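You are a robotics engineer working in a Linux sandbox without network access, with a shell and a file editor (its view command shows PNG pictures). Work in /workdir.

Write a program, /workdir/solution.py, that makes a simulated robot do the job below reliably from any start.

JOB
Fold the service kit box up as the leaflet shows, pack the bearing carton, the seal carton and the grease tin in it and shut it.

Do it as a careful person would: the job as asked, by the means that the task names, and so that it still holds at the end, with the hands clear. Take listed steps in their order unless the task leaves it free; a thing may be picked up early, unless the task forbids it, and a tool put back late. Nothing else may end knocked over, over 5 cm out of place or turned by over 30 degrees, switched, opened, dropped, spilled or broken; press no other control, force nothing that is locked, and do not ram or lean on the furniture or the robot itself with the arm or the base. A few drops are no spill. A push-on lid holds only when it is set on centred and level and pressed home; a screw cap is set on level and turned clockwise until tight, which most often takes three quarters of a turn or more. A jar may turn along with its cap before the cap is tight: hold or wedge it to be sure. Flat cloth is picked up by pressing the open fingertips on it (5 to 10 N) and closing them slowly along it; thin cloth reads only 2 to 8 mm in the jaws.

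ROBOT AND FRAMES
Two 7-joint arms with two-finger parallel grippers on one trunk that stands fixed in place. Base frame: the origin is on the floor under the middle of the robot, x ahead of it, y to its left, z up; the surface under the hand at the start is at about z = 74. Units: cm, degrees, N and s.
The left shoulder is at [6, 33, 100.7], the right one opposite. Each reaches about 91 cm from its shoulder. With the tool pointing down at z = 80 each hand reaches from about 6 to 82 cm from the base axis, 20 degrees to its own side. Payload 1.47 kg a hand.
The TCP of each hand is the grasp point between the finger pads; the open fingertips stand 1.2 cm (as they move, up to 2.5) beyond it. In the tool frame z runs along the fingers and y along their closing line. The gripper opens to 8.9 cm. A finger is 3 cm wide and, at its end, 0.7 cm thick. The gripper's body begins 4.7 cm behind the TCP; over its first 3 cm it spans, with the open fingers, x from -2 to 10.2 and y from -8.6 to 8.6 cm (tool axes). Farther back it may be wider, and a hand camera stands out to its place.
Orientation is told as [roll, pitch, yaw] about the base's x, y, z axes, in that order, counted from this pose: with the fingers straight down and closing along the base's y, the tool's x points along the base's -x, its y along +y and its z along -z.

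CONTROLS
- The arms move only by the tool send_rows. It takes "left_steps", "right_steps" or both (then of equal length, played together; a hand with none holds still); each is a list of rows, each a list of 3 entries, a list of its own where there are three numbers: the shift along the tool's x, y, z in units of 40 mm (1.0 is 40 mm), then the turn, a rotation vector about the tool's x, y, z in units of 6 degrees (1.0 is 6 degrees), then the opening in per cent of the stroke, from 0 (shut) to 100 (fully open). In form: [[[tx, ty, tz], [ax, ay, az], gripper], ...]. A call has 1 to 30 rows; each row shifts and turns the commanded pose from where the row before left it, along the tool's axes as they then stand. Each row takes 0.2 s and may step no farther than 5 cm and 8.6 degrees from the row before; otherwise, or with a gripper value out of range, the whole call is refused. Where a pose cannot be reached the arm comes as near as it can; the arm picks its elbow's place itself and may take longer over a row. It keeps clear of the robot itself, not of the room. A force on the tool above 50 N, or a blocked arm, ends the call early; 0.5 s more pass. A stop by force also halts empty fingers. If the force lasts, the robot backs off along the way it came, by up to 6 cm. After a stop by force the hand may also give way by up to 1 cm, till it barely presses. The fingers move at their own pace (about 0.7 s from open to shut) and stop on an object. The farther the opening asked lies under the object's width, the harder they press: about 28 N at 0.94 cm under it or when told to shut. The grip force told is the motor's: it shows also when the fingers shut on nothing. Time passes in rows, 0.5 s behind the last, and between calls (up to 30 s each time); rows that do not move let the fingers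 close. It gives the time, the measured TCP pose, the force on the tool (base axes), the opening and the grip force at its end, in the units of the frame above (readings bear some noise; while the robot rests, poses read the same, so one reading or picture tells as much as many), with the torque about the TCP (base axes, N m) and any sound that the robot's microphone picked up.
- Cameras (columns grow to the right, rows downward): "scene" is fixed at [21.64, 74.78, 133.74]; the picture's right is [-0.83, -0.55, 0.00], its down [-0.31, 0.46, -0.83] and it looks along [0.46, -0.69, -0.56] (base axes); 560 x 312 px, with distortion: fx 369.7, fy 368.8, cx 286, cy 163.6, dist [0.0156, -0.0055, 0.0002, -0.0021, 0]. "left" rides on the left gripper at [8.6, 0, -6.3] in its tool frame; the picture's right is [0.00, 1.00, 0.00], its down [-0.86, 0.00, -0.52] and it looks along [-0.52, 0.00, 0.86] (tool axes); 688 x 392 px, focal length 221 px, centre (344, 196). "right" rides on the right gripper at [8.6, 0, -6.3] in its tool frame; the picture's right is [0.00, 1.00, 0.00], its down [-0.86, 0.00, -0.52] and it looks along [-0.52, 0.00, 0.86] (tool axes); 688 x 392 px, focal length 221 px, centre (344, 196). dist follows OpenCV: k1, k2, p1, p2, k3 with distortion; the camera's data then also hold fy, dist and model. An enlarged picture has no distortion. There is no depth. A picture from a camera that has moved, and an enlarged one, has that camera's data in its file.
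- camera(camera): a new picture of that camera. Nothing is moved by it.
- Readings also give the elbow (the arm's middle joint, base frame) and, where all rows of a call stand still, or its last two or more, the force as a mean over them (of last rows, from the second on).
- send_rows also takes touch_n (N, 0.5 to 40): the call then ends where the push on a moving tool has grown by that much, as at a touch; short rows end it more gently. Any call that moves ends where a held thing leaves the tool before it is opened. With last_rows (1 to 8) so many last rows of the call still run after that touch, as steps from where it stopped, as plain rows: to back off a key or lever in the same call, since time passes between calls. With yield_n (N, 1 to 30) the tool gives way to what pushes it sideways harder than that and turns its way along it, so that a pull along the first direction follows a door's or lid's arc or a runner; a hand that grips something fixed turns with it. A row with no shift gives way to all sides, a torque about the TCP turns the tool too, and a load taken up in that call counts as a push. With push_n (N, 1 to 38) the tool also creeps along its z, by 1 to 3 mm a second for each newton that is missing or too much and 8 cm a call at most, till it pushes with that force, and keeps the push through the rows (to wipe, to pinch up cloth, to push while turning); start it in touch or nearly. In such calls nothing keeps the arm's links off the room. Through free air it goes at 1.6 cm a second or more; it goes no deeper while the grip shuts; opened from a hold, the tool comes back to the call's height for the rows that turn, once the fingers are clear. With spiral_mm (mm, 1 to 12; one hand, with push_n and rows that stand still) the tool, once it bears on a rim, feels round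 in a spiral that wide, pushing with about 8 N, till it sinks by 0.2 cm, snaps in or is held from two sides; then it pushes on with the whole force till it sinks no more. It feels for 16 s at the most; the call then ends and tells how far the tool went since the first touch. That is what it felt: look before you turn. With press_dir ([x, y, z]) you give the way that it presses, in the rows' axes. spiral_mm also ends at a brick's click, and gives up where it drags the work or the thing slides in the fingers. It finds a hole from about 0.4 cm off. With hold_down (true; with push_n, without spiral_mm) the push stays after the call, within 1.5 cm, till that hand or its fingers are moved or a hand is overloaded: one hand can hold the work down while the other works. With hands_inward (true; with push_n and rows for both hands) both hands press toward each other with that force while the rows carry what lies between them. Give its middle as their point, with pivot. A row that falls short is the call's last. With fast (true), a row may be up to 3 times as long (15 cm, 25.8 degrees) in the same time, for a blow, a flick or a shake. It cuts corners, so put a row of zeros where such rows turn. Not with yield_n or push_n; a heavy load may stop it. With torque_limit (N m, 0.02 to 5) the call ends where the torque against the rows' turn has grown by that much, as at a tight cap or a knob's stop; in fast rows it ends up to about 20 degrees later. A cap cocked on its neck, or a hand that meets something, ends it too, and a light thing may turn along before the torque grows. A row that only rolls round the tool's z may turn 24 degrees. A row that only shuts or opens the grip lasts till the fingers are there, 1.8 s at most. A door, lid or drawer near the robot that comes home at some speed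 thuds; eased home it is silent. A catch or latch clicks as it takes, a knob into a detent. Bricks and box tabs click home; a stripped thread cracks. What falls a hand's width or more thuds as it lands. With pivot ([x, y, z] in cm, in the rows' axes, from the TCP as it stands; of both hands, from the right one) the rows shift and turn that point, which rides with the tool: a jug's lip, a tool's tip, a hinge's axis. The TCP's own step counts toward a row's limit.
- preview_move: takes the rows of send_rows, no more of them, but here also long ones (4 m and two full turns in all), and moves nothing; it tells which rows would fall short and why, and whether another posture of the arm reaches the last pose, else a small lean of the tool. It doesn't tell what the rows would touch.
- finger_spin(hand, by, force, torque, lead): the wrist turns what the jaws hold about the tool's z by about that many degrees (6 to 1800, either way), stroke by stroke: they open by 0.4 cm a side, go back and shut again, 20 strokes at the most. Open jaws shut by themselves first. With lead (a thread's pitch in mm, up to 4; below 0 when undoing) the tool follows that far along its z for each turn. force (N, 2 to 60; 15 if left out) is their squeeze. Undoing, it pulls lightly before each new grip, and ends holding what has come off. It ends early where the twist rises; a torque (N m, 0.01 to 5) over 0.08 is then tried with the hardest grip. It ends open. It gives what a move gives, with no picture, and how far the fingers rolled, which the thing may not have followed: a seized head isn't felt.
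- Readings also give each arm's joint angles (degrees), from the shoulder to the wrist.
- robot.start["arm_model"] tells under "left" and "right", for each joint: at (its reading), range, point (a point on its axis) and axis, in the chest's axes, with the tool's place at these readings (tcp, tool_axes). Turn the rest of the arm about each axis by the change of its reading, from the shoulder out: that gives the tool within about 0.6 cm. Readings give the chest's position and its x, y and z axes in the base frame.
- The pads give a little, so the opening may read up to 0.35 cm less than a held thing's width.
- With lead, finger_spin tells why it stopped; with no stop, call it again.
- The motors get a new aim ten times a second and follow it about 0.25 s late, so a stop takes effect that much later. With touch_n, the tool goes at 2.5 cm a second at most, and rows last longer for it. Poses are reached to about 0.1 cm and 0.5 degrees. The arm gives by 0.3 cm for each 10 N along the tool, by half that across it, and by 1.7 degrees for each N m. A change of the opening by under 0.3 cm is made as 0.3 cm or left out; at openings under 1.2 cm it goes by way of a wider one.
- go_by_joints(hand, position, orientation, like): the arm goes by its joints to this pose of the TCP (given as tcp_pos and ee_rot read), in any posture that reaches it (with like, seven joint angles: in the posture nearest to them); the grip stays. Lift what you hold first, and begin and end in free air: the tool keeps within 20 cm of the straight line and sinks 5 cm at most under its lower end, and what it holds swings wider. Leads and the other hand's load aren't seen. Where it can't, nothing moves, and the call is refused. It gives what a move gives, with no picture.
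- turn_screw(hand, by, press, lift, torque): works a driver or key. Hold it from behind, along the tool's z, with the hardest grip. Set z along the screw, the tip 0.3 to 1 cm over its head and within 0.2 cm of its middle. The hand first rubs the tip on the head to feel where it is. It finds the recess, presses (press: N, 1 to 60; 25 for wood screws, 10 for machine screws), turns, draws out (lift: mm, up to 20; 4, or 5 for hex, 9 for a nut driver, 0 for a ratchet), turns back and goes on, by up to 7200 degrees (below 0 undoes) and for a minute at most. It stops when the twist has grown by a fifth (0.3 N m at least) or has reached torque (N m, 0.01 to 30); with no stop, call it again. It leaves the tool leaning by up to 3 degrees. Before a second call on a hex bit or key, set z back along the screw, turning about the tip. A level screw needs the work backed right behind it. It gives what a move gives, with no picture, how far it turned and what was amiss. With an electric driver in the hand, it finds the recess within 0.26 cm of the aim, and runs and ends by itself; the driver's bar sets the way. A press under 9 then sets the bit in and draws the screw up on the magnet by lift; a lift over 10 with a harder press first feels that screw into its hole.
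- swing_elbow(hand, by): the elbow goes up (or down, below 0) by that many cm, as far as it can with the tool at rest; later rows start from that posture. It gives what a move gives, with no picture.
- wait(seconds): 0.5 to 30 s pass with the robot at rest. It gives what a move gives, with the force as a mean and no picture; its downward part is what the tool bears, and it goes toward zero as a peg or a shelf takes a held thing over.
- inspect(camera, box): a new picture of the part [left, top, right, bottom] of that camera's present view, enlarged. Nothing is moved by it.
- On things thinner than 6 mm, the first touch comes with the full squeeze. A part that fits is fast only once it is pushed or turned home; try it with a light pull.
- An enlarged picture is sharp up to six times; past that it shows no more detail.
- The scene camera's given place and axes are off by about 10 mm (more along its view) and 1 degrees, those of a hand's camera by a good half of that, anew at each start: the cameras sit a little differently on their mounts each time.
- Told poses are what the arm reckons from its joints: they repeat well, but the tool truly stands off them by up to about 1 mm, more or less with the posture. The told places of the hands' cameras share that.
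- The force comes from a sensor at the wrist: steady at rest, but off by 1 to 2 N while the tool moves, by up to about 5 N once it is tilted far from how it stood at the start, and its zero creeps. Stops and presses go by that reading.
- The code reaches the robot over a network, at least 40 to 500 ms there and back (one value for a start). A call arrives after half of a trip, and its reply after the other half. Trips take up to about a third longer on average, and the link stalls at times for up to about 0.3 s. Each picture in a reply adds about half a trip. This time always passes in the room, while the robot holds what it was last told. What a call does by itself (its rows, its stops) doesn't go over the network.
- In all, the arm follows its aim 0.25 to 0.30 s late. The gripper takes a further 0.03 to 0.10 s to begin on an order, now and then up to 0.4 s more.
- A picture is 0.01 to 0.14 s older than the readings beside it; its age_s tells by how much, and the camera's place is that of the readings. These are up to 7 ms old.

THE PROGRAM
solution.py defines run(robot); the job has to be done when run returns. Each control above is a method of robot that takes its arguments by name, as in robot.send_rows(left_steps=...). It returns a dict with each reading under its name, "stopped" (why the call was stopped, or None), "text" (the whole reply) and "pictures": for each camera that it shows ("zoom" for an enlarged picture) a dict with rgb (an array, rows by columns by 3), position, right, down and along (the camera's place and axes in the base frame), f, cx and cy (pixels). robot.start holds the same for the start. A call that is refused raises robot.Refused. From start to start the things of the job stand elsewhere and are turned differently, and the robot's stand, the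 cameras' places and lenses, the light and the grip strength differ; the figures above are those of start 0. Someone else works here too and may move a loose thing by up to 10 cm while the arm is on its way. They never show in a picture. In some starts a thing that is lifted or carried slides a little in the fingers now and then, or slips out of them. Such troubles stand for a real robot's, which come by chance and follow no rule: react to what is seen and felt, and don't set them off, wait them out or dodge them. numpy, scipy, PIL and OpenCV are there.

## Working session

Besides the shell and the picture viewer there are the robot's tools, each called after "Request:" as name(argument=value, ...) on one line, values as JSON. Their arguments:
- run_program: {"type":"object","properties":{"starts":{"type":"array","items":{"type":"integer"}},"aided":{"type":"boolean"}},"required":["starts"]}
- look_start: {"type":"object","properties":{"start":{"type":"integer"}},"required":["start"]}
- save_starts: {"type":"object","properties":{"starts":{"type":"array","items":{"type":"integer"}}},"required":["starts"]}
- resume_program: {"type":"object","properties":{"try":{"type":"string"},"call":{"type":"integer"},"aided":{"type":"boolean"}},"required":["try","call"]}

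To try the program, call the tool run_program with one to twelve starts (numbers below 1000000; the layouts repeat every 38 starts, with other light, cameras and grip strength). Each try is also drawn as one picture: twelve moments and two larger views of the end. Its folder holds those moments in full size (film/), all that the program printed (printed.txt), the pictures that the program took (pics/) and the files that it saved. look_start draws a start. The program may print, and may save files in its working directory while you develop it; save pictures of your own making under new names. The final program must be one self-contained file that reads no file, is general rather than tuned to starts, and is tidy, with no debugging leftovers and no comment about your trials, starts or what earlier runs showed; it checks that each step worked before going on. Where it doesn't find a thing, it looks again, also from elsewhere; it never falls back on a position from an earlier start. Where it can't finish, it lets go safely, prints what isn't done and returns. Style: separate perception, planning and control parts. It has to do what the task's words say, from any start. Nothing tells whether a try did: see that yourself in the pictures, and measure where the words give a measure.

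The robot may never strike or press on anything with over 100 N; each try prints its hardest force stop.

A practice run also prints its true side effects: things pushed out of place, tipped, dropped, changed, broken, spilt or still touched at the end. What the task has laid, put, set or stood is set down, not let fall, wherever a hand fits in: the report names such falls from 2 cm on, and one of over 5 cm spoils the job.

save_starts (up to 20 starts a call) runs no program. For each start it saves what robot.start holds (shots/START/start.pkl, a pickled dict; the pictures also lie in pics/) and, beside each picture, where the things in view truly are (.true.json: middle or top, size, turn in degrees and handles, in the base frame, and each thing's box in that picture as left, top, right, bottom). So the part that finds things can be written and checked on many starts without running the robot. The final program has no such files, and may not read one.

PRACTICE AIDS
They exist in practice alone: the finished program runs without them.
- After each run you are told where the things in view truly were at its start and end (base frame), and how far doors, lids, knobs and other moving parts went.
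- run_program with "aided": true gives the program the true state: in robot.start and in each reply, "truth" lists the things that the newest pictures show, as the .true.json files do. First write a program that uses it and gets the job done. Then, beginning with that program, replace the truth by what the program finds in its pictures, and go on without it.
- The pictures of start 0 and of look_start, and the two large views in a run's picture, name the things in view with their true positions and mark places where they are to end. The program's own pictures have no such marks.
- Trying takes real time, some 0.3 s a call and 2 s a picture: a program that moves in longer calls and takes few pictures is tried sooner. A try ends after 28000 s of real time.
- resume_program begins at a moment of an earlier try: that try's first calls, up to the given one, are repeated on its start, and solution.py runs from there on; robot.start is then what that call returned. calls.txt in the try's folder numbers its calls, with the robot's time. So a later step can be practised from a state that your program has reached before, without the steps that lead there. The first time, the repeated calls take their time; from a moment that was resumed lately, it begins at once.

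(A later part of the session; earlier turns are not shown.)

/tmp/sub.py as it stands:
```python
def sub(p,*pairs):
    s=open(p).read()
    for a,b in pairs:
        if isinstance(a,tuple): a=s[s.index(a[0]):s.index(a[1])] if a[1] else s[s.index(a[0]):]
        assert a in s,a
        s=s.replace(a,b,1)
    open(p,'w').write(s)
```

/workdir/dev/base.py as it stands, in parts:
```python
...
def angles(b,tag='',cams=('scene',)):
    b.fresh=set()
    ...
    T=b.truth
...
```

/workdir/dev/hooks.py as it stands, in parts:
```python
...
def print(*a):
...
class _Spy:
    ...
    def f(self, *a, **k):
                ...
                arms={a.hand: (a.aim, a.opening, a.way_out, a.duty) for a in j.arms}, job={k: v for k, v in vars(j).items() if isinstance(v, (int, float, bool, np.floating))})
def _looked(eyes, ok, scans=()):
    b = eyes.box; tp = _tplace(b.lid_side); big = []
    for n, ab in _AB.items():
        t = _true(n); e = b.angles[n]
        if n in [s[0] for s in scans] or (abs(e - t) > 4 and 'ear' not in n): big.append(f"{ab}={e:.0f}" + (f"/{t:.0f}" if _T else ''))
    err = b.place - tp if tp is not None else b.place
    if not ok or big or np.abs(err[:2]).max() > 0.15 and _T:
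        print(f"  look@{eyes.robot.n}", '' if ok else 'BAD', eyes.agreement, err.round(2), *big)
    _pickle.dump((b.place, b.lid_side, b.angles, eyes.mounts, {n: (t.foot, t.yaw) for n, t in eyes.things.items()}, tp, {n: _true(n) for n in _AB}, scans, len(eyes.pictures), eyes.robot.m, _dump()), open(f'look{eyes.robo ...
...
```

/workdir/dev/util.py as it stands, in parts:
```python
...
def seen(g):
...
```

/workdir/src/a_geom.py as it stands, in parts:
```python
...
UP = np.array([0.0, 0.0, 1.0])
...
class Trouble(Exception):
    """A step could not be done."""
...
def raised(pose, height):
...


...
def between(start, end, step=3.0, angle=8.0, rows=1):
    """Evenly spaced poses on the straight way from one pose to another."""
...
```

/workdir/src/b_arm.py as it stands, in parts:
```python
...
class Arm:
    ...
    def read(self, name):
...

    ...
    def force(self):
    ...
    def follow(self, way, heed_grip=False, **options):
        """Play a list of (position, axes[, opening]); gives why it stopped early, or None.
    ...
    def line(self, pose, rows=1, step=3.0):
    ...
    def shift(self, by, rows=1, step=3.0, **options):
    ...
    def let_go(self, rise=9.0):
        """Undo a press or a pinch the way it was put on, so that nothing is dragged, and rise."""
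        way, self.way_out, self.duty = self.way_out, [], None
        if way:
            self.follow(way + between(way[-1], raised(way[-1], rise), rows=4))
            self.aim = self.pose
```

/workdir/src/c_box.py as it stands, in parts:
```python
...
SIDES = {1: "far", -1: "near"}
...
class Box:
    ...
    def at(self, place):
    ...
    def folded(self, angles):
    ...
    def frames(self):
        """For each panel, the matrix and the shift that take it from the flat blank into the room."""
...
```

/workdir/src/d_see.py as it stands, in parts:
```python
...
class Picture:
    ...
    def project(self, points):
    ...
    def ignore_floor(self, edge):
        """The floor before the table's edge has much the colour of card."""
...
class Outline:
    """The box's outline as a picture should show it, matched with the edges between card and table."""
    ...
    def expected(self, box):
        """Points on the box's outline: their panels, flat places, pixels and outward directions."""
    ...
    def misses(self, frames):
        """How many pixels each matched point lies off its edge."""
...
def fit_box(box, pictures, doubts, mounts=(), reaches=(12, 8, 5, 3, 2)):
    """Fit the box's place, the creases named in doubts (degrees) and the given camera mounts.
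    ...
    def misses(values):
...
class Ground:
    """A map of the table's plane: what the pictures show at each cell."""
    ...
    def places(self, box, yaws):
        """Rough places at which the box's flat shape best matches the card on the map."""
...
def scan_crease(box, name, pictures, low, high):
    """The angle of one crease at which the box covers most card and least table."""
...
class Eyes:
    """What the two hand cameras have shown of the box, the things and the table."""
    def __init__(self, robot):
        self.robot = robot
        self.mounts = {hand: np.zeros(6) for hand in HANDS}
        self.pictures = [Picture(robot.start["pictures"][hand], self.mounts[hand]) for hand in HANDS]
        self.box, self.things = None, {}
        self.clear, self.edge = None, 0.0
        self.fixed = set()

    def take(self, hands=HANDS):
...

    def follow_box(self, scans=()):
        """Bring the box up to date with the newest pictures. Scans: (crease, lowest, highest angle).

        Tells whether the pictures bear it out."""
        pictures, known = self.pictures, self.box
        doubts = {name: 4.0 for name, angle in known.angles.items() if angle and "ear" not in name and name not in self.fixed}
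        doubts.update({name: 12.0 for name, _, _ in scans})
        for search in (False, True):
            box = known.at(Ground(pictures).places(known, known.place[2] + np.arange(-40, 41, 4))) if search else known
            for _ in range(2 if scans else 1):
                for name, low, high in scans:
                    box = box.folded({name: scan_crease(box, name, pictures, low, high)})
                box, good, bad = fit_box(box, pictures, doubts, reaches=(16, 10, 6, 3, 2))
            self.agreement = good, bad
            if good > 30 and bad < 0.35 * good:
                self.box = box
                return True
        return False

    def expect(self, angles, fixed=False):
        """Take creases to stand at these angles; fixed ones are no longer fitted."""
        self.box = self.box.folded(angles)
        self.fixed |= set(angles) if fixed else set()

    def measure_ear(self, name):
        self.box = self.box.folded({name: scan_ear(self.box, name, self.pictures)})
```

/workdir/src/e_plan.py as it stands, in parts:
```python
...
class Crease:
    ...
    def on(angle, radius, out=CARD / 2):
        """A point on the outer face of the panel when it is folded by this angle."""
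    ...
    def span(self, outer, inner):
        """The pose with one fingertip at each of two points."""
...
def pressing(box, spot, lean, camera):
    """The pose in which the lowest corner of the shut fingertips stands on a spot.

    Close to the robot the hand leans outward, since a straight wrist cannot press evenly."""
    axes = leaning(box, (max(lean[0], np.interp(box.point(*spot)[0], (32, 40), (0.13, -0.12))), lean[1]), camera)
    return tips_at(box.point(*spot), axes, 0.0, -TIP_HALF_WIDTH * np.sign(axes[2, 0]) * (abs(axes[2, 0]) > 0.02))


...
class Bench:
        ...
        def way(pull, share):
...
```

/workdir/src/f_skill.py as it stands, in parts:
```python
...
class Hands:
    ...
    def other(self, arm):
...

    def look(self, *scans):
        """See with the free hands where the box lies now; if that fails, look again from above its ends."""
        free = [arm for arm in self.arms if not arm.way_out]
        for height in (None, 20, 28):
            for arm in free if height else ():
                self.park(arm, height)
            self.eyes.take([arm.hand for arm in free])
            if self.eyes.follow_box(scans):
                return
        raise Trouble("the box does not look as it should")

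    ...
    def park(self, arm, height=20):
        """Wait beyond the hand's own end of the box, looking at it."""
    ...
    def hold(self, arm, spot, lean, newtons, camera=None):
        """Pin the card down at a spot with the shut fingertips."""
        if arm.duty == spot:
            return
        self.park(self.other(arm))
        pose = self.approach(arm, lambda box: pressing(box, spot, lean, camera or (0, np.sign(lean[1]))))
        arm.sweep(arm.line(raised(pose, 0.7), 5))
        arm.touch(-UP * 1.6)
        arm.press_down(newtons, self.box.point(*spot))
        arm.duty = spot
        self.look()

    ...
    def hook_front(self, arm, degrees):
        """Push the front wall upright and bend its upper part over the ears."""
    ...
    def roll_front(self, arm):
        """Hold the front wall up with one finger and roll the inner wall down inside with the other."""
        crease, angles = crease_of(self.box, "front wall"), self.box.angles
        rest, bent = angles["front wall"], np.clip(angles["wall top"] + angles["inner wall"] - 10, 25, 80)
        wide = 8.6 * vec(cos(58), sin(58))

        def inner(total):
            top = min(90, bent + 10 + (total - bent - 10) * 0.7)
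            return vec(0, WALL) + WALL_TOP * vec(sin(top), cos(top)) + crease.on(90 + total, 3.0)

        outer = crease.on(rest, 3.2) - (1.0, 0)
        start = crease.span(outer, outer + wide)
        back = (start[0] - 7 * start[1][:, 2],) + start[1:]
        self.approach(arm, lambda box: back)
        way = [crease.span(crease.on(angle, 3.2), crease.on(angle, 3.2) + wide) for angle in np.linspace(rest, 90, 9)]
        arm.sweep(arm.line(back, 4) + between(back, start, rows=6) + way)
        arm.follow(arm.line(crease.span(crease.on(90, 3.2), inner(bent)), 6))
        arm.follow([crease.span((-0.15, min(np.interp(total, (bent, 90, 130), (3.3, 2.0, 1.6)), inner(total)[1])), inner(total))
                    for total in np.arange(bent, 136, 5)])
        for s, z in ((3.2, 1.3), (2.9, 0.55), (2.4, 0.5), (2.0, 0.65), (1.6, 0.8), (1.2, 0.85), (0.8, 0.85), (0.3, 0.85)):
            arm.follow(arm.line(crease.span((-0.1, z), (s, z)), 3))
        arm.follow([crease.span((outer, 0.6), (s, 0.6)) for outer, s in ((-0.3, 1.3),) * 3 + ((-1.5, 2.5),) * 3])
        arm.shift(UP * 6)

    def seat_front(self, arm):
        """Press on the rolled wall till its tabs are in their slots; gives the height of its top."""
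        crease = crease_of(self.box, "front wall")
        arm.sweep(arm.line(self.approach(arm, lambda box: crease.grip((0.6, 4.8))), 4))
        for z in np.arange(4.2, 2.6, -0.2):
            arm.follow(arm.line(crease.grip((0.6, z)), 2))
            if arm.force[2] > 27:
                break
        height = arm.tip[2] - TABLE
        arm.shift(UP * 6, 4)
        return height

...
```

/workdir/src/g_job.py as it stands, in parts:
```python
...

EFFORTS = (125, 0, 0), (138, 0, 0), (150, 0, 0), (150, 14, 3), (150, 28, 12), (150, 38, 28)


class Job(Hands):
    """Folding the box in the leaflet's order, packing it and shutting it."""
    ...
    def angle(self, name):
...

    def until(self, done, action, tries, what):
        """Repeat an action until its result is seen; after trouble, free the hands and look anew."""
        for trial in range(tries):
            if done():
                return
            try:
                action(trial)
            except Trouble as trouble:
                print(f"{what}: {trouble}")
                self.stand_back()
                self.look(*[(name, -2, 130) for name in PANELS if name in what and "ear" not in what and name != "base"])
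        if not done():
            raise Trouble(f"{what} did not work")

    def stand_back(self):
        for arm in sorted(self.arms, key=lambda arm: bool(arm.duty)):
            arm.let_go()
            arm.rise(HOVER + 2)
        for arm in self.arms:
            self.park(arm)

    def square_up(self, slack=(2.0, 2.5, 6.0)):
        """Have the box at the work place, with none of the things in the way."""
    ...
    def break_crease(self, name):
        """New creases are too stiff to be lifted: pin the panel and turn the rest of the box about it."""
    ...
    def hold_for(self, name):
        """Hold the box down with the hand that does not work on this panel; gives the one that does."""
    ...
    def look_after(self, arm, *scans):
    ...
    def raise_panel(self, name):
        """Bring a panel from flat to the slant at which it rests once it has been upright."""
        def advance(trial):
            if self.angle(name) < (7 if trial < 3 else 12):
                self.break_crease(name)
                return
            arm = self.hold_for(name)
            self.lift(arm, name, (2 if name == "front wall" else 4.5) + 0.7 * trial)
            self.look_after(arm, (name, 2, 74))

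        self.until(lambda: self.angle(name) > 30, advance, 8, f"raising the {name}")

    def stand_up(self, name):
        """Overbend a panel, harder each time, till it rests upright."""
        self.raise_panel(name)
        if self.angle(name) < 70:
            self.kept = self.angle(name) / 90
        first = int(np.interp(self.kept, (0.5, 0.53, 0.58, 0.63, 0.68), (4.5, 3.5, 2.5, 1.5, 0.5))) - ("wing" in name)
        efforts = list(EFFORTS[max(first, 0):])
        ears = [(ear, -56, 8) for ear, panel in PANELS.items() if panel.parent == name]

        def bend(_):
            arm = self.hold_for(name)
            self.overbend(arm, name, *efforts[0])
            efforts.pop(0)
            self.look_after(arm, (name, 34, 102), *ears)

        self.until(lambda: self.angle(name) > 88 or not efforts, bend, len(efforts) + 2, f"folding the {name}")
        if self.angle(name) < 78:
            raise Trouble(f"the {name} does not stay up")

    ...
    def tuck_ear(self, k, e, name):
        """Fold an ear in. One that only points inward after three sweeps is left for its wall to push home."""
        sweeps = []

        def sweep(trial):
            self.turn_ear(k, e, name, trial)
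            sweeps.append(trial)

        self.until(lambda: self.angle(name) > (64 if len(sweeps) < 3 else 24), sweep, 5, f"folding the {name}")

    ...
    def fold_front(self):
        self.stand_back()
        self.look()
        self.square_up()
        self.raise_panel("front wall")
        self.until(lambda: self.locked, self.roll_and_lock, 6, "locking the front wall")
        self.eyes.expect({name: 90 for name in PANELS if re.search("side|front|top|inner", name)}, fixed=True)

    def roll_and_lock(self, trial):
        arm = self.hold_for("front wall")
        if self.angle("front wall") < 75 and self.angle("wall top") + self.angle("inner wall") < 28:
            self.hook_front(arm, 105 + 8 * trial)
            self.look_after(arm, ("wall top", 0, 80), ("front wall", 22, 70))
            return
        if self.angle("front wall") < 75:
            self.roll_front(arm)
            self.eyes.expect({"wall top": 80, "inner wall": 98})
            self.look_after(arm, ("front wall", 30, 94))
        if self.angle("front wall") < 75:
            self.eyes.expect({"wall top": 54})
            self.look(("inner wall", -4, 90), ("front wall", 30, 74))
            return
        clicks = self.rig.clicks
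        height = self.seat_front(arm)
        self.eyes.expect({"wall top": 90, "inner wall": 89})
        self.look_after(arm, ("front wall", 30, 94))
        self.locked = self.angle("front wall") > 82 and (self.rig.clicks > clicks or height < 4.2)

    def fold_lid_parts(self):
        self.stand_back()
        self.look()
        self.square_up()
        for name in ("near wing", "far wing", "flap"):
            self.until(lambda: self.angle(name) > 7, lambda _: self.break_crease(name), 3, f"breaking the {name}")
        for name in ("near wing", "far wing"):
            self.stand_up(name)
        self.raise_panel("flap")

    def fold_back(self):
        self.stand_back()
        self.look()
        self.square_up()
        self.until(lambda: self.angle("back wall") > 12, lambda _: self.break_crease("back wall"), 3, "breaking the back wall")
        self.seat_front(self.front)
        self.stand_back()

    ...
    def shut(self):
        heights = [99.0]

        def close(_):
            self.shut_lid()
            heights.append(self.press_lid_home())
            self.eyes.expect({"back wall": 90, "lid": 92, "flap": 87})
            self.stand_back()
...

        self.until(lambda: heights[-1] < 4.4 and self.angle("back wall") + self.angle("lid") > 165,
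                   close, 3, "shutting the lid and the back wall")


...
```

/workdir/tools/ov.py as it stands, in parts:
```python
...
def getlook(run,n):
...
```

```bash
cd /workdir && cat > /tmp/t25.py <<'E'
import glob,re,numpy as np
out=[];fl=[]
for d in sorted(glob.glob('/workdir/runs/06[45]_*')):
    dev=open(d+'/dev.txt').read(); log=open(d+'/log.txt').read()
    L=re.split(r'\n(?=\d)',log); E={int(e.split()[0]):e for e in L}
    def g(e,h): 
        m=re.search(r'  '+h+r' p=(\[.*?\]) r=(\[.*?\]) F=(\[.*?\]) w=(\S+) j=(\[.*?\])',e); return [eval(x) for x in m.groups()]
    for e in L:
        if 'push_n' in e:
            h='l' if "('left'" in e.split('\n')[0] else 'r'; p,r,F,w,j=g(e,h)
            if j[5]<19: out.append((j[5],j[4],d[14:],e.split()[0],h,np.round(p[:2]).tolist(),np.round(r).tolist(),F))
    for n,k in re.findall(r'tip_over@(\d+) (\w+)',dev):
        n=int(n); e=E[n-3]; h='r' if "('left'" in e.split('\n')[0] else 'l'
        fl.append((k,round(float(np.linalg.norm(g(e,h)[2]))),round(float(np.linalg.norm(g(e,'l' if h=='r' else 'r')[2])))))
for o in sorted(out): print(*o)
for k in sorted(set(f[0] for f in fl)): print(k,[f[1:] for f in fl if f[0]==k])
E
python3 /tmp/t25.py
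```

```text
9 49 065_start14 372 r [41.0, -13.0] [-8.0, -17.0, 89.0] [1.4, 1.4, 23.0]
10 46 065_start6 354 r [42.0, -14.0] [-7.0, -16.0, 91.0] [0.3, 0.9, 24.4]
10 48 064_start36 352 l [41.0, 13.0] [7.0, -16.0, -90.0] [1.5, -1.1, 23.1]
11 24 065_start7 165 l [36.0, -5.0] [-1.0, -20.0, -88.0] [0.9, 0.3, 30.1]
11 26 064_start7 155 l [36.0, -5.0] [-1.0, -19.0, -87.0] [0.3, -0.5, 29.0]
11 45 064_start19 358 l [42.0, 14.0] [7.0, -16.0, -90.0] [0.0, -1.6, 23.6]
11 49 064_start18 375 r [41.0, -14.0] [-7.0, -17.0, 89.0] [-0.1, 1.1, 24.0]
12 43 064_start28 403 r [44.0, -14.0] [-7.0, -17.0, 90.0] [-0.1, 0.7, 24.1]
12 43 065_start12 326 l [43.0, 14.0] [7.0, -16.0, -92.0] [1.1, -0.8, 24.0]
12 43 065_start5 342 l [42.0, 13.0] [7.0, -16.0, -93.0] [0.8, -1.1, 24.4]
12 43 065_start5 367 l [42.0, 13.0] [7.0, -16.0, -93.0] [1.6, -1.7, 22.4]
12 44 065_start11 405 l [42.0, 14.0] [7.0, -16.0, -92.0] [0.2, -1.6, 25.2]
12 52 064_start1 409 l [39.0, 14.0] [6.0, -17.0, -92.0] [0.2, -1.2, 23.4]
13 16 064_start1 154 l [39.0, -5.0] [0.0, -19.0, -90.0] [0.4, 0.6, 29.8]
13 40 065_start20 355 l [44.0, 14.0] [7.0, -16.0, -91.0] [0.6, -0.2, 22.5]
13 44 065_start13 360 r [42.0, -14.0] [-7.0, -16.0, 93.0] [-0.9, 1.0, 24.3]
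13 49 064_start1 384 l [39.0, 14.0] [6.0, -16.0, -92.0] [-0.5, -0.2, 22.9]
14 13 064_start53 428 r [44.0, 10.0] [-0.0, -25.0, 89.0] [-0.1, -0.4, 29.5]
14 19 064_start53 132 l [44.0, -2.0] [-0.0, -22.0, -88.0] [-0.7, 0.5, 29.4]
14 20 064_start53 80 l [43.0, -2.0] [0.0, -22.0, -87.0] [0.3, 1.4, 29.4]
14 37 065_start14 500 r [51.0, -6.0] [-38.0, -0.0, 176.0] [-0.6, -0.5, 23.6]
14 44 065_start2 365 l [45.0, 14.0] [7.0, -16.0, -91.0] [0.6, -0.3, 24.9]
14 44 065_start3 354 l [44.0, 14.0] [7.0, -17.0, -91.0] [0.7, -1.1, 22.5]
15 11 065_start5 121 l [42.0, -6.0] [0.0, -19.0, -89.0] [0.4, -0.3, 29.8]
15 12 065_start6 140 r [42.0, 5.0] [0.0, -20.0, 90.0] [-0.1, -0.9, 30.9]
15 13 064_start18 159 r [41.0, 5.0] [0.0, -19.0, 88.0] [-1.3, -1.4, 30.7]
15 14 065_start14 140 r [42.0, 5.0] [0.0, -20.0, 89.0] [0.0, -0.9, 29.8]
15 35 064_start36 479 l [51.0, 6.0] [38.0, 0.0, -177.0] [-0.3, -1.6, 23.7]
15 36 064_start18 503 r [51.0, -7.0] [-38.0, 0.0, 177.0] [0.2, 0.0, 23.5]
15 45 065_start8 374 l [45.0, 14.0] [7.0, -16.0, -91.0] [-0.8, 0.3, 24.1]
16 13 065_start11 139 l [42.0, -5.0] [-0.0, -19.0, -89.0] [0.4, -1.1, 28.7]
16 13 065_start17 154 l [42.0, -5.0] [-0.0, -19.0, -88.0] [0.5, 0.1, 29.9]
16 14 064_start19 145 l [42.0, -5.0] [0.0, -19.0, -89.0] [0.6, 0.6, 29.7]
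16 14 064_start36 139 l [42.0, -5.0] [-0.0, -19.0, -88.0] [0.9, -0.4, 29.3]
16 16 064_start7 180 l [47.0, -2.0] [0.0, -22.0, -87.0] [0.0, 0.4, 29.3]
16 16 065_start13 146 r [41.0, 4.0] [-0.0, -19.0, 92.0] [-0.2, 0.9, 29.4]
16 16 065_start7 320 l [47.0, -1.0] [0.0, -22.0, -87.0] [-0.8, 0.6, 30.9]
16 17 065_start7 190 l [46.0, -2.0] [0.0, -22.0, -88.0] [0.1, 0.3, 29.4]
16 20 064_start53 268 l [44.0, -3.0] [0.0, -22.0, -90.0] [0.4, 0.9, 29.5]
16 34 065_start6 481 r [51.0, -6.0] [-38.0, 0.0, 178.0] [1.4, 0.6, 23.6]
16 42 064_start30 322 r [45.0, -16.0] [-7.0, -16.0, 95.0] [-1.3, 0.9, 25.1]
17 12 065_start20 141 l [44.0, -5.0] [0.0, -20.0, -90.0] [-1.0, 0.4, 30.4]
17 13 065_start12 106 l [42.0, -5.0] [-0.0, -19.0, -90.0] [-0.1, 0.9, 29.4]
17 17 064_start28 173 r [44.0, 5.0] [-0.0, -19.0, 88.0] [0.3, 0.6, 28.6]
17 17 065_start7 138 l [46.0, -2.0] [-0.0, -22.0, -88.0] [0.1, 0.3, 29.1]
17 34 064_start53 107 l [33.0, -5.0] [-7.0, -19.0, -85.0] [-0.2, 0.9, 30.6]
17 38 064_start1 573 l [49.0, 7.0] [38.0, 0.0, -180.0] [-1.5, 0.0, 24.6]
18 11 064_start30 108 r [44.0, 3.0] [-0.0, -19.0, 92.0] [-0.9, -0.3, 29.8]
18 13 065_start3 140 l [44.0, -5.0] [0.0, -19.0, -89.0] [-0.4, 0.5, 29.9]
18 14 065_start8 140 l [45.0, -5.0] [0.0, -19.0, -90.0] [-0.9, 0.6, 30.2]
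18 16 065_start2 146 l [45.0, -5.0] [0.0, -19.0, -88.0] [0.4, -0.2, 30.0]
18 25 064_start7 128 l [47.0, -2.0] [-0.0, -22.0, -87.0] [0.9, -0.5, 29.5]
BW [(25, 5), (24, 5), (25, 4), (25, 4), (25, 3), (24, 4), (24, 3), (24, 3), (22, 2), (24, 5), (26, 4), (25, 4), (24, 4), (24, 3), (24, 3), (24, 4), (22, 3), (24, 0), (27, 11)]
FL [(5, 4), (24, 2), (25, 4), (23, 3), (24, 2), (24, 1), (25, 4), (23, 4), (23, 3), (24, 1), (24, 2), (26, 1), (26, 5), (23, 2), (24, 4), (25, 2), (3, 3), (24, 6), (24, 2), (24, 4), (24, 0), (24, 3)]
FW [(30, 3), (31, 4), (30, 3), (30, 3), (30, 2), (30, 3), (31, 3), (30, 5), (29, 4), (32, 6), (30, 4), (31, 5), (30, 3), (30, 5), (29, 5), (30, 3), (29, 4), (30, 5), (31, 5)]
fW [(27, 4), (26, 5), (26, 4), (25, 2), (27, 3), (26, 2), (25, 3), (25, 2), (25, 2), (26, 6), (25, 2), (24, 2), (25, 4), (25, 4), (26, 2), (26, 4), (25, 1), (28, 2), (25, 2), (26, 3)]
nS [(30, 3), (31, 2), (29, 5), (31, 2), (30, 3), (30, 3), (31, 3), (26, 2), (30, 5), (30, 4), (30, 4), (31, 4), (29, 2), (30, 4), (31, 3), (30, 5), (31, 3), (30, 6), (33, 3), (30, 3)]
nW [(27, 3), (25, 4), (24, 4), (25, 2), (26, 4), (25, 4), (25, 3), (28, 4), (26, 3), (26, 2), (25, 2), (24, 3), (25, 2), (24, 2), (25, 3), (25, 3), (25, 1), (25, 3), (24, 5), (26, 1), (25, 2)]
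```

```bash
cd /workdir && cat > /tmp/e3.py <<'E'
exec(open('/tmp/sub.py').read())
sub('/workdir/src/d_see.py',
(("    def follow_box(self","    def expect("),'''    def follow_box(self, scans=()):
        """Bring the box up to date with the newest pictures. Scans: (crease, lowest, highest angle).

        Tells whether the pictures bear it out."""
        pictures, known = self.pictures, self.box
        doubts = {name: 4.0 for name, angle in known.angles.items() if angle and "ear" not in name and name not in self.fixed}
        doubts.update({name: 12.0 for name in [*self.shapes[0], *(scan[0] for scan in scans)]})

        def fitted(box):
            for _ in range(2 if scans else 1):
                for name, low, high in scans:
                    box = box.folded({name: scan_crease(box, name, pictures, low, high)})
                box, good, bad = fit_box(box, pictures, doubts, reaches=(16, 10, 6, 3, 2))
            return box, good, bad

        for search in (False, True):
            start = known.at(Ground(pictures).places(known, known.place[2] + np.arange(-40, 41, 4))) if search else known
            box, good, bad = max((fitted(start.folded(shape)) for shape in self.shapes), key=lambda fit: fit[1] - 2 * fit[2])
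            self.agreement = good, bad
            if good > 30 and bad < 0.35 * good:
                self.box = box
                return True
        return False

'''),
("        self.fixed = set()\n","        self.fixed, self.shapes = set(), [{}]\n"),
('''    def measure_ear(''','''    def consider(self, *shapes):
        """From now on choose among these sets of crease angles at each look; with none, keep to the last seen."""
        self.shapes = list(shapes) or [{}]

    def measure_ear('''))
E
python3 /tmp/e3.py; cat > /tmp/t26.py <<'E'
exec(open('/workdir/tools/ov.py').read().split("if __name__")[0])
from multiprocessing import Pool
N=("front wall","wall top","inner wall")
SH=[dict(zip(N,a)) for a in ((42,0,0),(36,38,0),(49,45,0),(50,55,20),(52,57,50),(52,60,80),(89,80,99))]
def one(d):
    run=d.split('/')[-1]; dev=open(d+'/dev.txt').read(); looks=sorted(int(f[-8:-4]) for f in glob.glob(d+'/look*'))
    m=re.search(r'lift@(\d+) FW',dev)
    if not m: return ''
    a=int(m.group(1)); m=re.search(r'== fold the wings and the flap @(\d+)',dev); z=int(m.group(1)) if m else 9999
    out=run[1:]; box=getlook(run,max(l for l in looks if l<a))[0]
    for n in [l for l in looks if a<l<=z]:
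        b,t,P,_=getlook(run,n)
        for p in P: p.ignore_floor(25)
        e=Eyes.__new__(Eyes); e.pictures=P; e.box=box; e.fixed=set(); e.shapes=SH; ok=e.follow_box(); box=e.box
        err=np.abs(box.place-t.place)[:2].max(); fw=box.angles[N[0]]; tot=box.angles[N[1]]+box.angles[N[2]]; tt=t.angles[N[1]]+t.angles[N[2]]
        bad=not ok or err>0.35 or abs(fw-t.angles[N[0]])>6 or abs(tot-tt)>15
        out+=f" | {n}{'' if ok else 'BAD'}{e.agreement} {err:.1f} {fw:.0f}/{t.angles[N[0]]:.0f} {tot:.0f}/{tt:.0f}" if bad else ' .'
    return out
with Pool(4) as p:
    for o in p.map(one,sorted(glob.glob('/workdir/runs/06[2345]_*'))): print(o)
E
nproc; time python3 /tmp/t26.py
```

```text
2
62_start0 . . . .
62_start10 . | 338(93, 13) 0.6 30/35 44/36 | 356(134, 8) 0.5 45/49 74/70 | 357(133, 11) 0.5 46/49 74/70 | 374(90, 19) 0.5 90/89 180/179 | 387(91, 11) 0.5 90/89 179/179
62_start15 . . . .
62_start23 . . | 415(130, 9) 0.2 81/89 95/179 .
62_start26 . . | 343(124, 16) 0.3 78/89 97/179 | 356(128, 15) 0.1 84/89 98/179
62_start4 . . . .
63_start1 . . | 365(105, 22) 0.4 91/89 179/179 | 378(107, 19) 0.4 91/89 179/179
63_start16 . | 371(127, 7) 0.2 18/38 95/41 . .
63_start24 . | 287(96, 3) 0.0 20/38 118/40 . .
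63_start29 . . . .
63_start30 . . | 290(163, 14) 0.0 51/50 38/66 | 291(160, 15) 0.1 53/50 36/66 . .
63_start53 . . | 307(102, 24) 0.1 90/90 89/178 | 318(103, 25) 0.2 90/89 89/179
63_start61 | 425(121, 4) 0.4 38/41 -1/2 | 430(99, 9) 0.2 47/35 15/35 . .
63_start9 . . | 364(141, 5) 0.1 91/89 90/179 | 377(139, 9) 0.1 90/89 91/179
64_start1 . . . .
64_start18 . . | 346(115, 15) 0.2 81/89 97/179 | 359(128, 8) 0.1 90/89 87/179
64_start19 . | 312(113, 2) 0.2 49/36 16/36 | 329(128, 5) 0.2 90/89 90/179 | 342(130, 4) 0.1 90/89 92/179
64_start28 . | 356(112, 6) 0.1 45/35 21/35 . .
64_start30 . | 275(133, 9) 0.1 18/39 115/42 . .
64_start36 . . . .
64_start53 . . . .

65_start11 . . | 324(112, 10) 0.2 80/89 129/179 | 337(114, 11) 0.4 76/89 106/179 | 350(125, 11) 0.2 79/89 104/179 | 363(110, 12) 0.2 79/89 179/179 | 376(115, 16) 0.3 77/89 105/179 | 389(114, 13) 0.1 82/89 96/179
65_start12 . | 279(103, 11) 0.1 47/35 19/36 . .
65_start13 . . | 331(134, 12) 0.4 78/89 97/179 | 344(124, 17) 0.1 89/89 85/179
65_start14 . . . | 325(147, 17) 0.1 47/50 41/85 . | 356(105, 14) 0.2 90/89 88/179
65_start17 . . . . | 367(140, 34) 2.1 85/49 -3/38 | 380(132, 22) 2.3 84/47 -0/38 | 397(117, 23) 2.3 87/49 1/44 | 398(90, 26) 2.3 89/49 179/44 | 415(64, 20) 3.2 82/49 107/30 . . | 435(126, 21) 3.3 79/38 12/37 | 448BAD(86, 39) 5.1 79/30 12/24 | 451(135, 15) 0.2 30/30 52/24
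65_start2 . . | 336(130, 12) 0.0 81/89 95/179 | 349(136, 8) 0.1 89/89 90/179
65_start20 . . . .
65_start3 . . . .
65_start5 . . . .
65_start6 | 302(135, 10) 0.0 34/41 14/2 . . .
65_start7 . . . | 364(114, 17) 0.0 81/89 99/179
65_start8 . | 307BAD(77, 34) 0.2 41/34 -4/35 . | 326(132, 20) 0.4 52/52 105/101 | 327(131, 11) 0.4 50/52 108/101 | 345(109, 21) 0.4 90/89 178/179 | 358(108, 23) 0.4 90/89 178/179
real	0m54.375s
user	1m35.831s
sys	0m2.368s
```

```bash
cd /workdir && cat > /tmp/e4.py <<'E'
exec(open('/tmp/sub.py').read())
sub('/workdir/src/d_see.py',
('''    def follow_box(self, scans=()):
        """Bring the box up to date with the newest pictures. Scans: (crease, lowest, highest angle).

        Tells whether the pictures bear it out."""''','''    def follow_box(self, scans=(), shapes=({},)):
        """Bring the box up to date with the newest pictures; tells whether they bear it out.

        Scans are (crease, lowest, highest angle); shapes are sets of crease angles to choose from."""'''),
("[*self.shapes[0],","[*shapes[0],"),("for shape in self.shapes)","for shape in shapes)"),
("        self.fixed, self.shapes = set(), [{}]\n","        self.fixed = set()\n"),
(("    def consider(","    def measure_ear("),""))
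sub('/workdir/src/f_skill.py',
("    def look(self, *scans):","    def look(self, *scans, shapes=({},)):"),
("self.eyes.follow_box(scans)","self.eyes.follow_box(scans, shapes)"),
("        if arm.duty == spot:\n            return\n        self.park(self.other(arm))","        if arm.duty == spot and arm.force[2] > newtons / 2:\n            return\n        self.park(self.other(arm))"),
(("        way = [crease.span(crease.on(angle, 3.2), crease.on(angle, 3.2) + wide)","    def seat_front("),'''        raising = [crease.span(crease.on(angle, 3.2), crease.on(angle, 3.2) + wide) for angle in np.linspace(rest, 86, 9)]
        outer = crease.on(85, 3.2)
        stages = [arm.line(back, 4) + between(back, start, rows=6) + raising,
                  [crease.span(outer, point) for point in np.linspace(outer + wide, inner(bent), 14)],
                  [crease.span((-0.15, min(np.interp(total, (bent, 90, 130), (3.3, 2.0, 1.6)), inner(total)[1])), inner(total))
                   for total in np.arange(bent, 136, 5)]]
        for s, z in ((3.2, 1.3), (2.9, 0.55), (2.4, 0.5), (2.0, 0.65), (1.6, 0.8), (1.2, 0.85), (0.8, 0.85), (0.3, 0.85)):
            stages.append(between(stages[-1][-1], crease.span((-0.1, z), (s, z)), rows=3))
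        stopped = any(arm.follow(stage) for stage in stages)
        arm.follow([arm.aim + (arm.opening + 1,)] * 3 if stopped else
                   [crease.span((outer, 0.6), (s, 0.6)) for outer, s in ((-0.3, 1.3),) * 3 + ((-1.5, 2.5),) * 3])
        arm.shift(-6 * arm.aim[1][:, 2])
        if stopped:
            raise Trouble("the front wall jammed")

'''))
sub('/workdir/src/e_plan.py',("(32, 40), (0.13, -0.12)","(39, 48), (0.13, -0.12)"))
sub('/workdir/src/b_arm.py',("            self.follow(way + between(way[-1], raised(way[-1], rise), rows=4))\n",
"            if self.follow(way + between(way[-1], raised(way[-1], rise), rows=4)):\n                self.shift(UP * rise, 4)\n"))
sub('/workdir/src/g_job.py',
("(150, 38, 28)\n",'''(150, 38, 28)
FRONT_SHAPES = [dict(zip(("front wall", "wall top", "inner wall"), angles))
                for angles in ((42, 0, 0), (36, 38, 0), (49, 45, 0), (50, 55, 20), (52, 57, 50), (52, 60, 80), (89, 80, 99))]
'''),
(("    def until(","    def stand_back("),'''    def until(self, done, action, tries, what, scans=(), shapes=({},)):
        """Repeat an action until its result is seen; after trouble, free the hands and look anew."""
        for trial in range(tries):
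            if done():
                return
            try:
                action(trial)
            except Trouble as trouble:
                print(f"{what}: {trouble}")
                self.stand_back()
                self.look(*scans, shapes=shapes)
        if not done():
            raise Trouble(f"{what} did not work")

'''),
('advance, 8, f"raising the {name}")','advance, 8, f"raising the {name}", [(name, -2, 130)])'),
('bend, len(efforts) + 2, f"folding the {name}")','bend, len(efforts) + 2, f"folding the {name}", [(name, -2, 130)])'),
('sweep, 5, f"folding the {name}")','sweep, 5, f"folding the {name}",\n                   [(f"{SIDES[k]} side", 58, 118)])'),
('self.roll_and_lock, 6, "locking the front wall")','self.roll_and_lock, 6, "locking the front wall", shapes=FRONT_SHAPES)'),
(("    def roll_and_lock(","    def fold_lid_parts("),'''    def roll_and_lock(self, trial):
        def hooked():
            return self.angle("wall top") + self.angle("inner wall") > 26

        if trial:
            self.square_up()
        arm = self.hold_for("front wall")
        if self.angle("front wall") < 70 and (trial % 3 == 2 or not hooked()):
            self.hook_front(arm, 105 + 4 * trial)
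            self.look_after(arm, ("wall top", 0, 80), ("front wall", 22, 70))
        if self.angle("front wall") < 70 and hooked():
            self.roll_front(self.hold_for("front wall"))
            self.eyes.expect({"wall top": 80, "inner wall": 98})
            self.look_after(arm, ("front wall", 30, 94))
        if self.angle("front wall") < 70:
            raise Trouble("the front wall sprang back")
        clicks = self.rig.clicks
        height = self.seat_front(arm)
        self.eyes.expect({"wall top": 90, "inner wall": 89})
        self.look_after(arm, ("front wall", 30, 94))
        self.locked = self.angle("front wall") > 76 and (self.rig.clicks > clicks or 3.6 < height < 4.2)
        if not self.locked:
            raise Trouble("its tabs are not in their slots")

'''),
('''lambda _: self.break_crease(name), 3, f"breaking the {name}")''','''lambda _: self.break_crease(name), 3, f"breaking the {name}",
                       [(name, -2, 42)])'''),
('''lambda _: self.break_crease("back wall"), 3, "breaking the back wall")''','''lambda _: self.break_crease("back wall"), 3, "breaking the back wall",
                   [("back wall", -2, 42)])'''),
('''close, 3, "shutting the lid and the back wall")''','''close, 3, "shutting the lid", [("back wall", -2, 94), ("lid", -2, 96)])'''))
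sub('/workdir/dev/hooks.py',("def _looked(eyes, ok, scans=()):","def _looked(eyes, ok, scans=(), shapes=({},)):"),("if n in [s[0] for s in scans] or","if n in [s[0] for s in scans] + list(shapes[0]) or"))
E
python3 /tmp/e4.py; cat tools/res.py; grep -h -A2 "^seat_front" runs/065_start11/dev.txt; grep -h "^seat_front" runs/06[45]*/dev.txt | awk '{print $2}' | sort -n | tr '\n' ' '
```

```text
# res.py run look FIRST LAST [more lines]: build solution.py to resume at that look
import sys,glob,pickle,subprocess
run,n=sys.argv[1],int(sys.argv[2])
d=f'/workdir/runs/{run}' if '_' in run else glob.glob(f'/workdir/runs/{int(run):03d}_*')[0]
st=pickle.load(open(f'{d}/look{n:04d}.pkl','rb'))[10]
subprocess.run(['/workdir/mk.sh',f"RESUME='{pickle.dumps(st).hex()}'; N0={n}; FIRST={sys.argv[3]}; LAST={sys.argv[4]}",*sys.argv[5:]],check=True); print(d.split('/')[-1],n)
seat_front@335 4.0 | fS=90 nS=90 fFE=90 nFE=90 fBE=81 nBE=82 FW=89 WT=91 IW=88 
  look@337  (106, 9) [-0.19  0.06  0.01] FW=81/89
seat_front@348 3.97 | fS=90 nS=90 fFE=90 nFE=90 fBE=81 nBE=82 FW=89 WT=92 IW=87 
  look@350  (87, 9) [-0.18  0.18 -0.15] FW=79/89
seat_front@361 3.95 | fS=90 nS=90 fFE=90 nFE=90 fBE=81 nBE=82 FW=89 WT=94 IW=85 
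  look@363  (109, 9) [-0.18  0.06 -0.1 ] FW=81/89
seat_front@374 3.96 | fS=90 nS=90 fFE=90 nFE=90 fBE=81 nBE=82 FW=89 WT=94 IW=85 
  look@376  (88, 16) [-0.31  0.26 -0.1 ] FW=77/89 WT=90/94
seat_front@387 3.91 | fS=90 nS=90 fFE=90 nFE=90 fBE=81 nBE=82 FW=89 WT=94 IW=85 
  look@389  (103, 14) [-0.15  0.07  0.02] FW=82/89
== fold the wings and the flap @389 t=697.4
--
seat_front@564 3.97 | fS=89 nS=90 fFE=90 nFE=90 fBE=81 nBE=82 FW=89 WT=92 IW=87 BW=19 fW=101 nW=101 FL=41 
== pack the cartons and the tin @567 t=1030.7
transfer@583 b -1  |  
2.72 2.84 3.91 3.92 3.94 3.94 3.95 3.96 3.97 3.97 3.97 3.98 3.98 4.0 4.0 4.0 4.0 4.0 4.0 4.01 4.01 4.01 4.02 4.02 4.02 4.02 4.02 4.02 4.03 4.03 4.03 4.03 4.04 4.04 4.04 4.04 4.05 4.07 4.07 4.08 4.08 4.08 
```

```bash
cd /workdir && cat > /tmp/e5.py <<'E'
exec(open('/tmp/sub.py').read())
sub('/workdir/src/g_job.py',
(("    def roll_and_lock(","    def fold_lid_parts("),'''    def roll_and_lock(self, trial):
        def hooked():
            return self.angle("wall top") + self.angle("inner wall") > 26

        def standing():
            return self.angle("front wall") > 66

        self.square_up((4, 8, 15))
        arm = self.hold_for("front wall")
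        if not standing() and (trial % 3 == 2 or not hooked()):
            self.hook_front(arm, 105 + 4 * trial)
            self.look_after(arm, ("wall top", 0, 80), ("front wall", 22, 62))
        if not standing():
            self.roll_front(self.hold_for("front wall"))
            self.eyes.expect({"wall top": 80, "inner wall": 98})
            self.look_after(arm, ("front wall", 30, 94))
        if standing():
            height = self.seat_front(arm)
            self.eyes.expect({"wall top": 90, "inner wall": 89})
            self.look_after(arm, ("front wall", 30, 94))
            self.locked = standing() and 3.6 < height < 4.2
        if not self.locked:
            raise Trouble("it is not locked yet")

'''))
E
python3 /tmp/e5.py; grep -n clicks src/*.py; grep -h "heard" runs/06[45]*/dev.txt | sed 's/.*heard//' | sort | uniq -c
cat > /tmp/t27.py <<'E'
exec(open('/workdir/tools/ov.py').read().split("if __name__")[0])
rows=[]
for a in sys.argv[1:]:
    run,n=a.split(':'); b,t,P,sc=getlook(run,n); row=[]
    for p in P: p.ignore_floor(25)
    doubts = {name: 4.0 for name, angle in b.angles.items() if angle and "ear" not in name}
    b,g,bad=fit_box(b,P,doubts,reaches=(16,10,6,3,2)); print(a,g,bad,{k:(round(v),round(t.angles[k])) for k,v in b.angles.items() if abs(v-t.angles[k])>4})
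    for p in P:
        o=Outline(b,p,2); names,pts,pix,nor=o.expected(b); im=p.rgb.astype(np.uint8)[:,:,::-1].copy()
        for q in pix: cv2.circle(im,tuple(q.astype(int)),1,(0,0,255),-1)
        m=np.abs(o.misses(b.frames()))<1.2; fr=b.frames()
        for nme,q,ok in zip(o.names,o.points,m): cv2.circle(im,tuple(p.project(q@fr[nme][0].T+fr[nme][1]).astype(int)),1,(0,255,0) if ok else (0,255,255),-1)
        row.append(im)
    rows.append(np.hstack(row+[row[0]*0]*(2-len(row))))
cv2.imwrite('/workdir/v/m.png',np.vstack(rows))
E
python3 /tmp/t27.py 065_start8:555 065_start5:368 065_start5:207 065_start12:192
```

```text
src/b_arm.py:13:        self.clicks = 0
src/b_arm.py:19:        self.clicks += sum(line.count("click") for line in re.findall(r"heard:.*", reply["text"]))
     18 : click, click
065_start8:555 126 61 {'back wall': (-1, 8), 'far side': (83, 89)}
065_start5:368 145 37 {'far side': (84, 90)}
065_start5:207 193 103 {}
065_start12:192 188 88 {}
```

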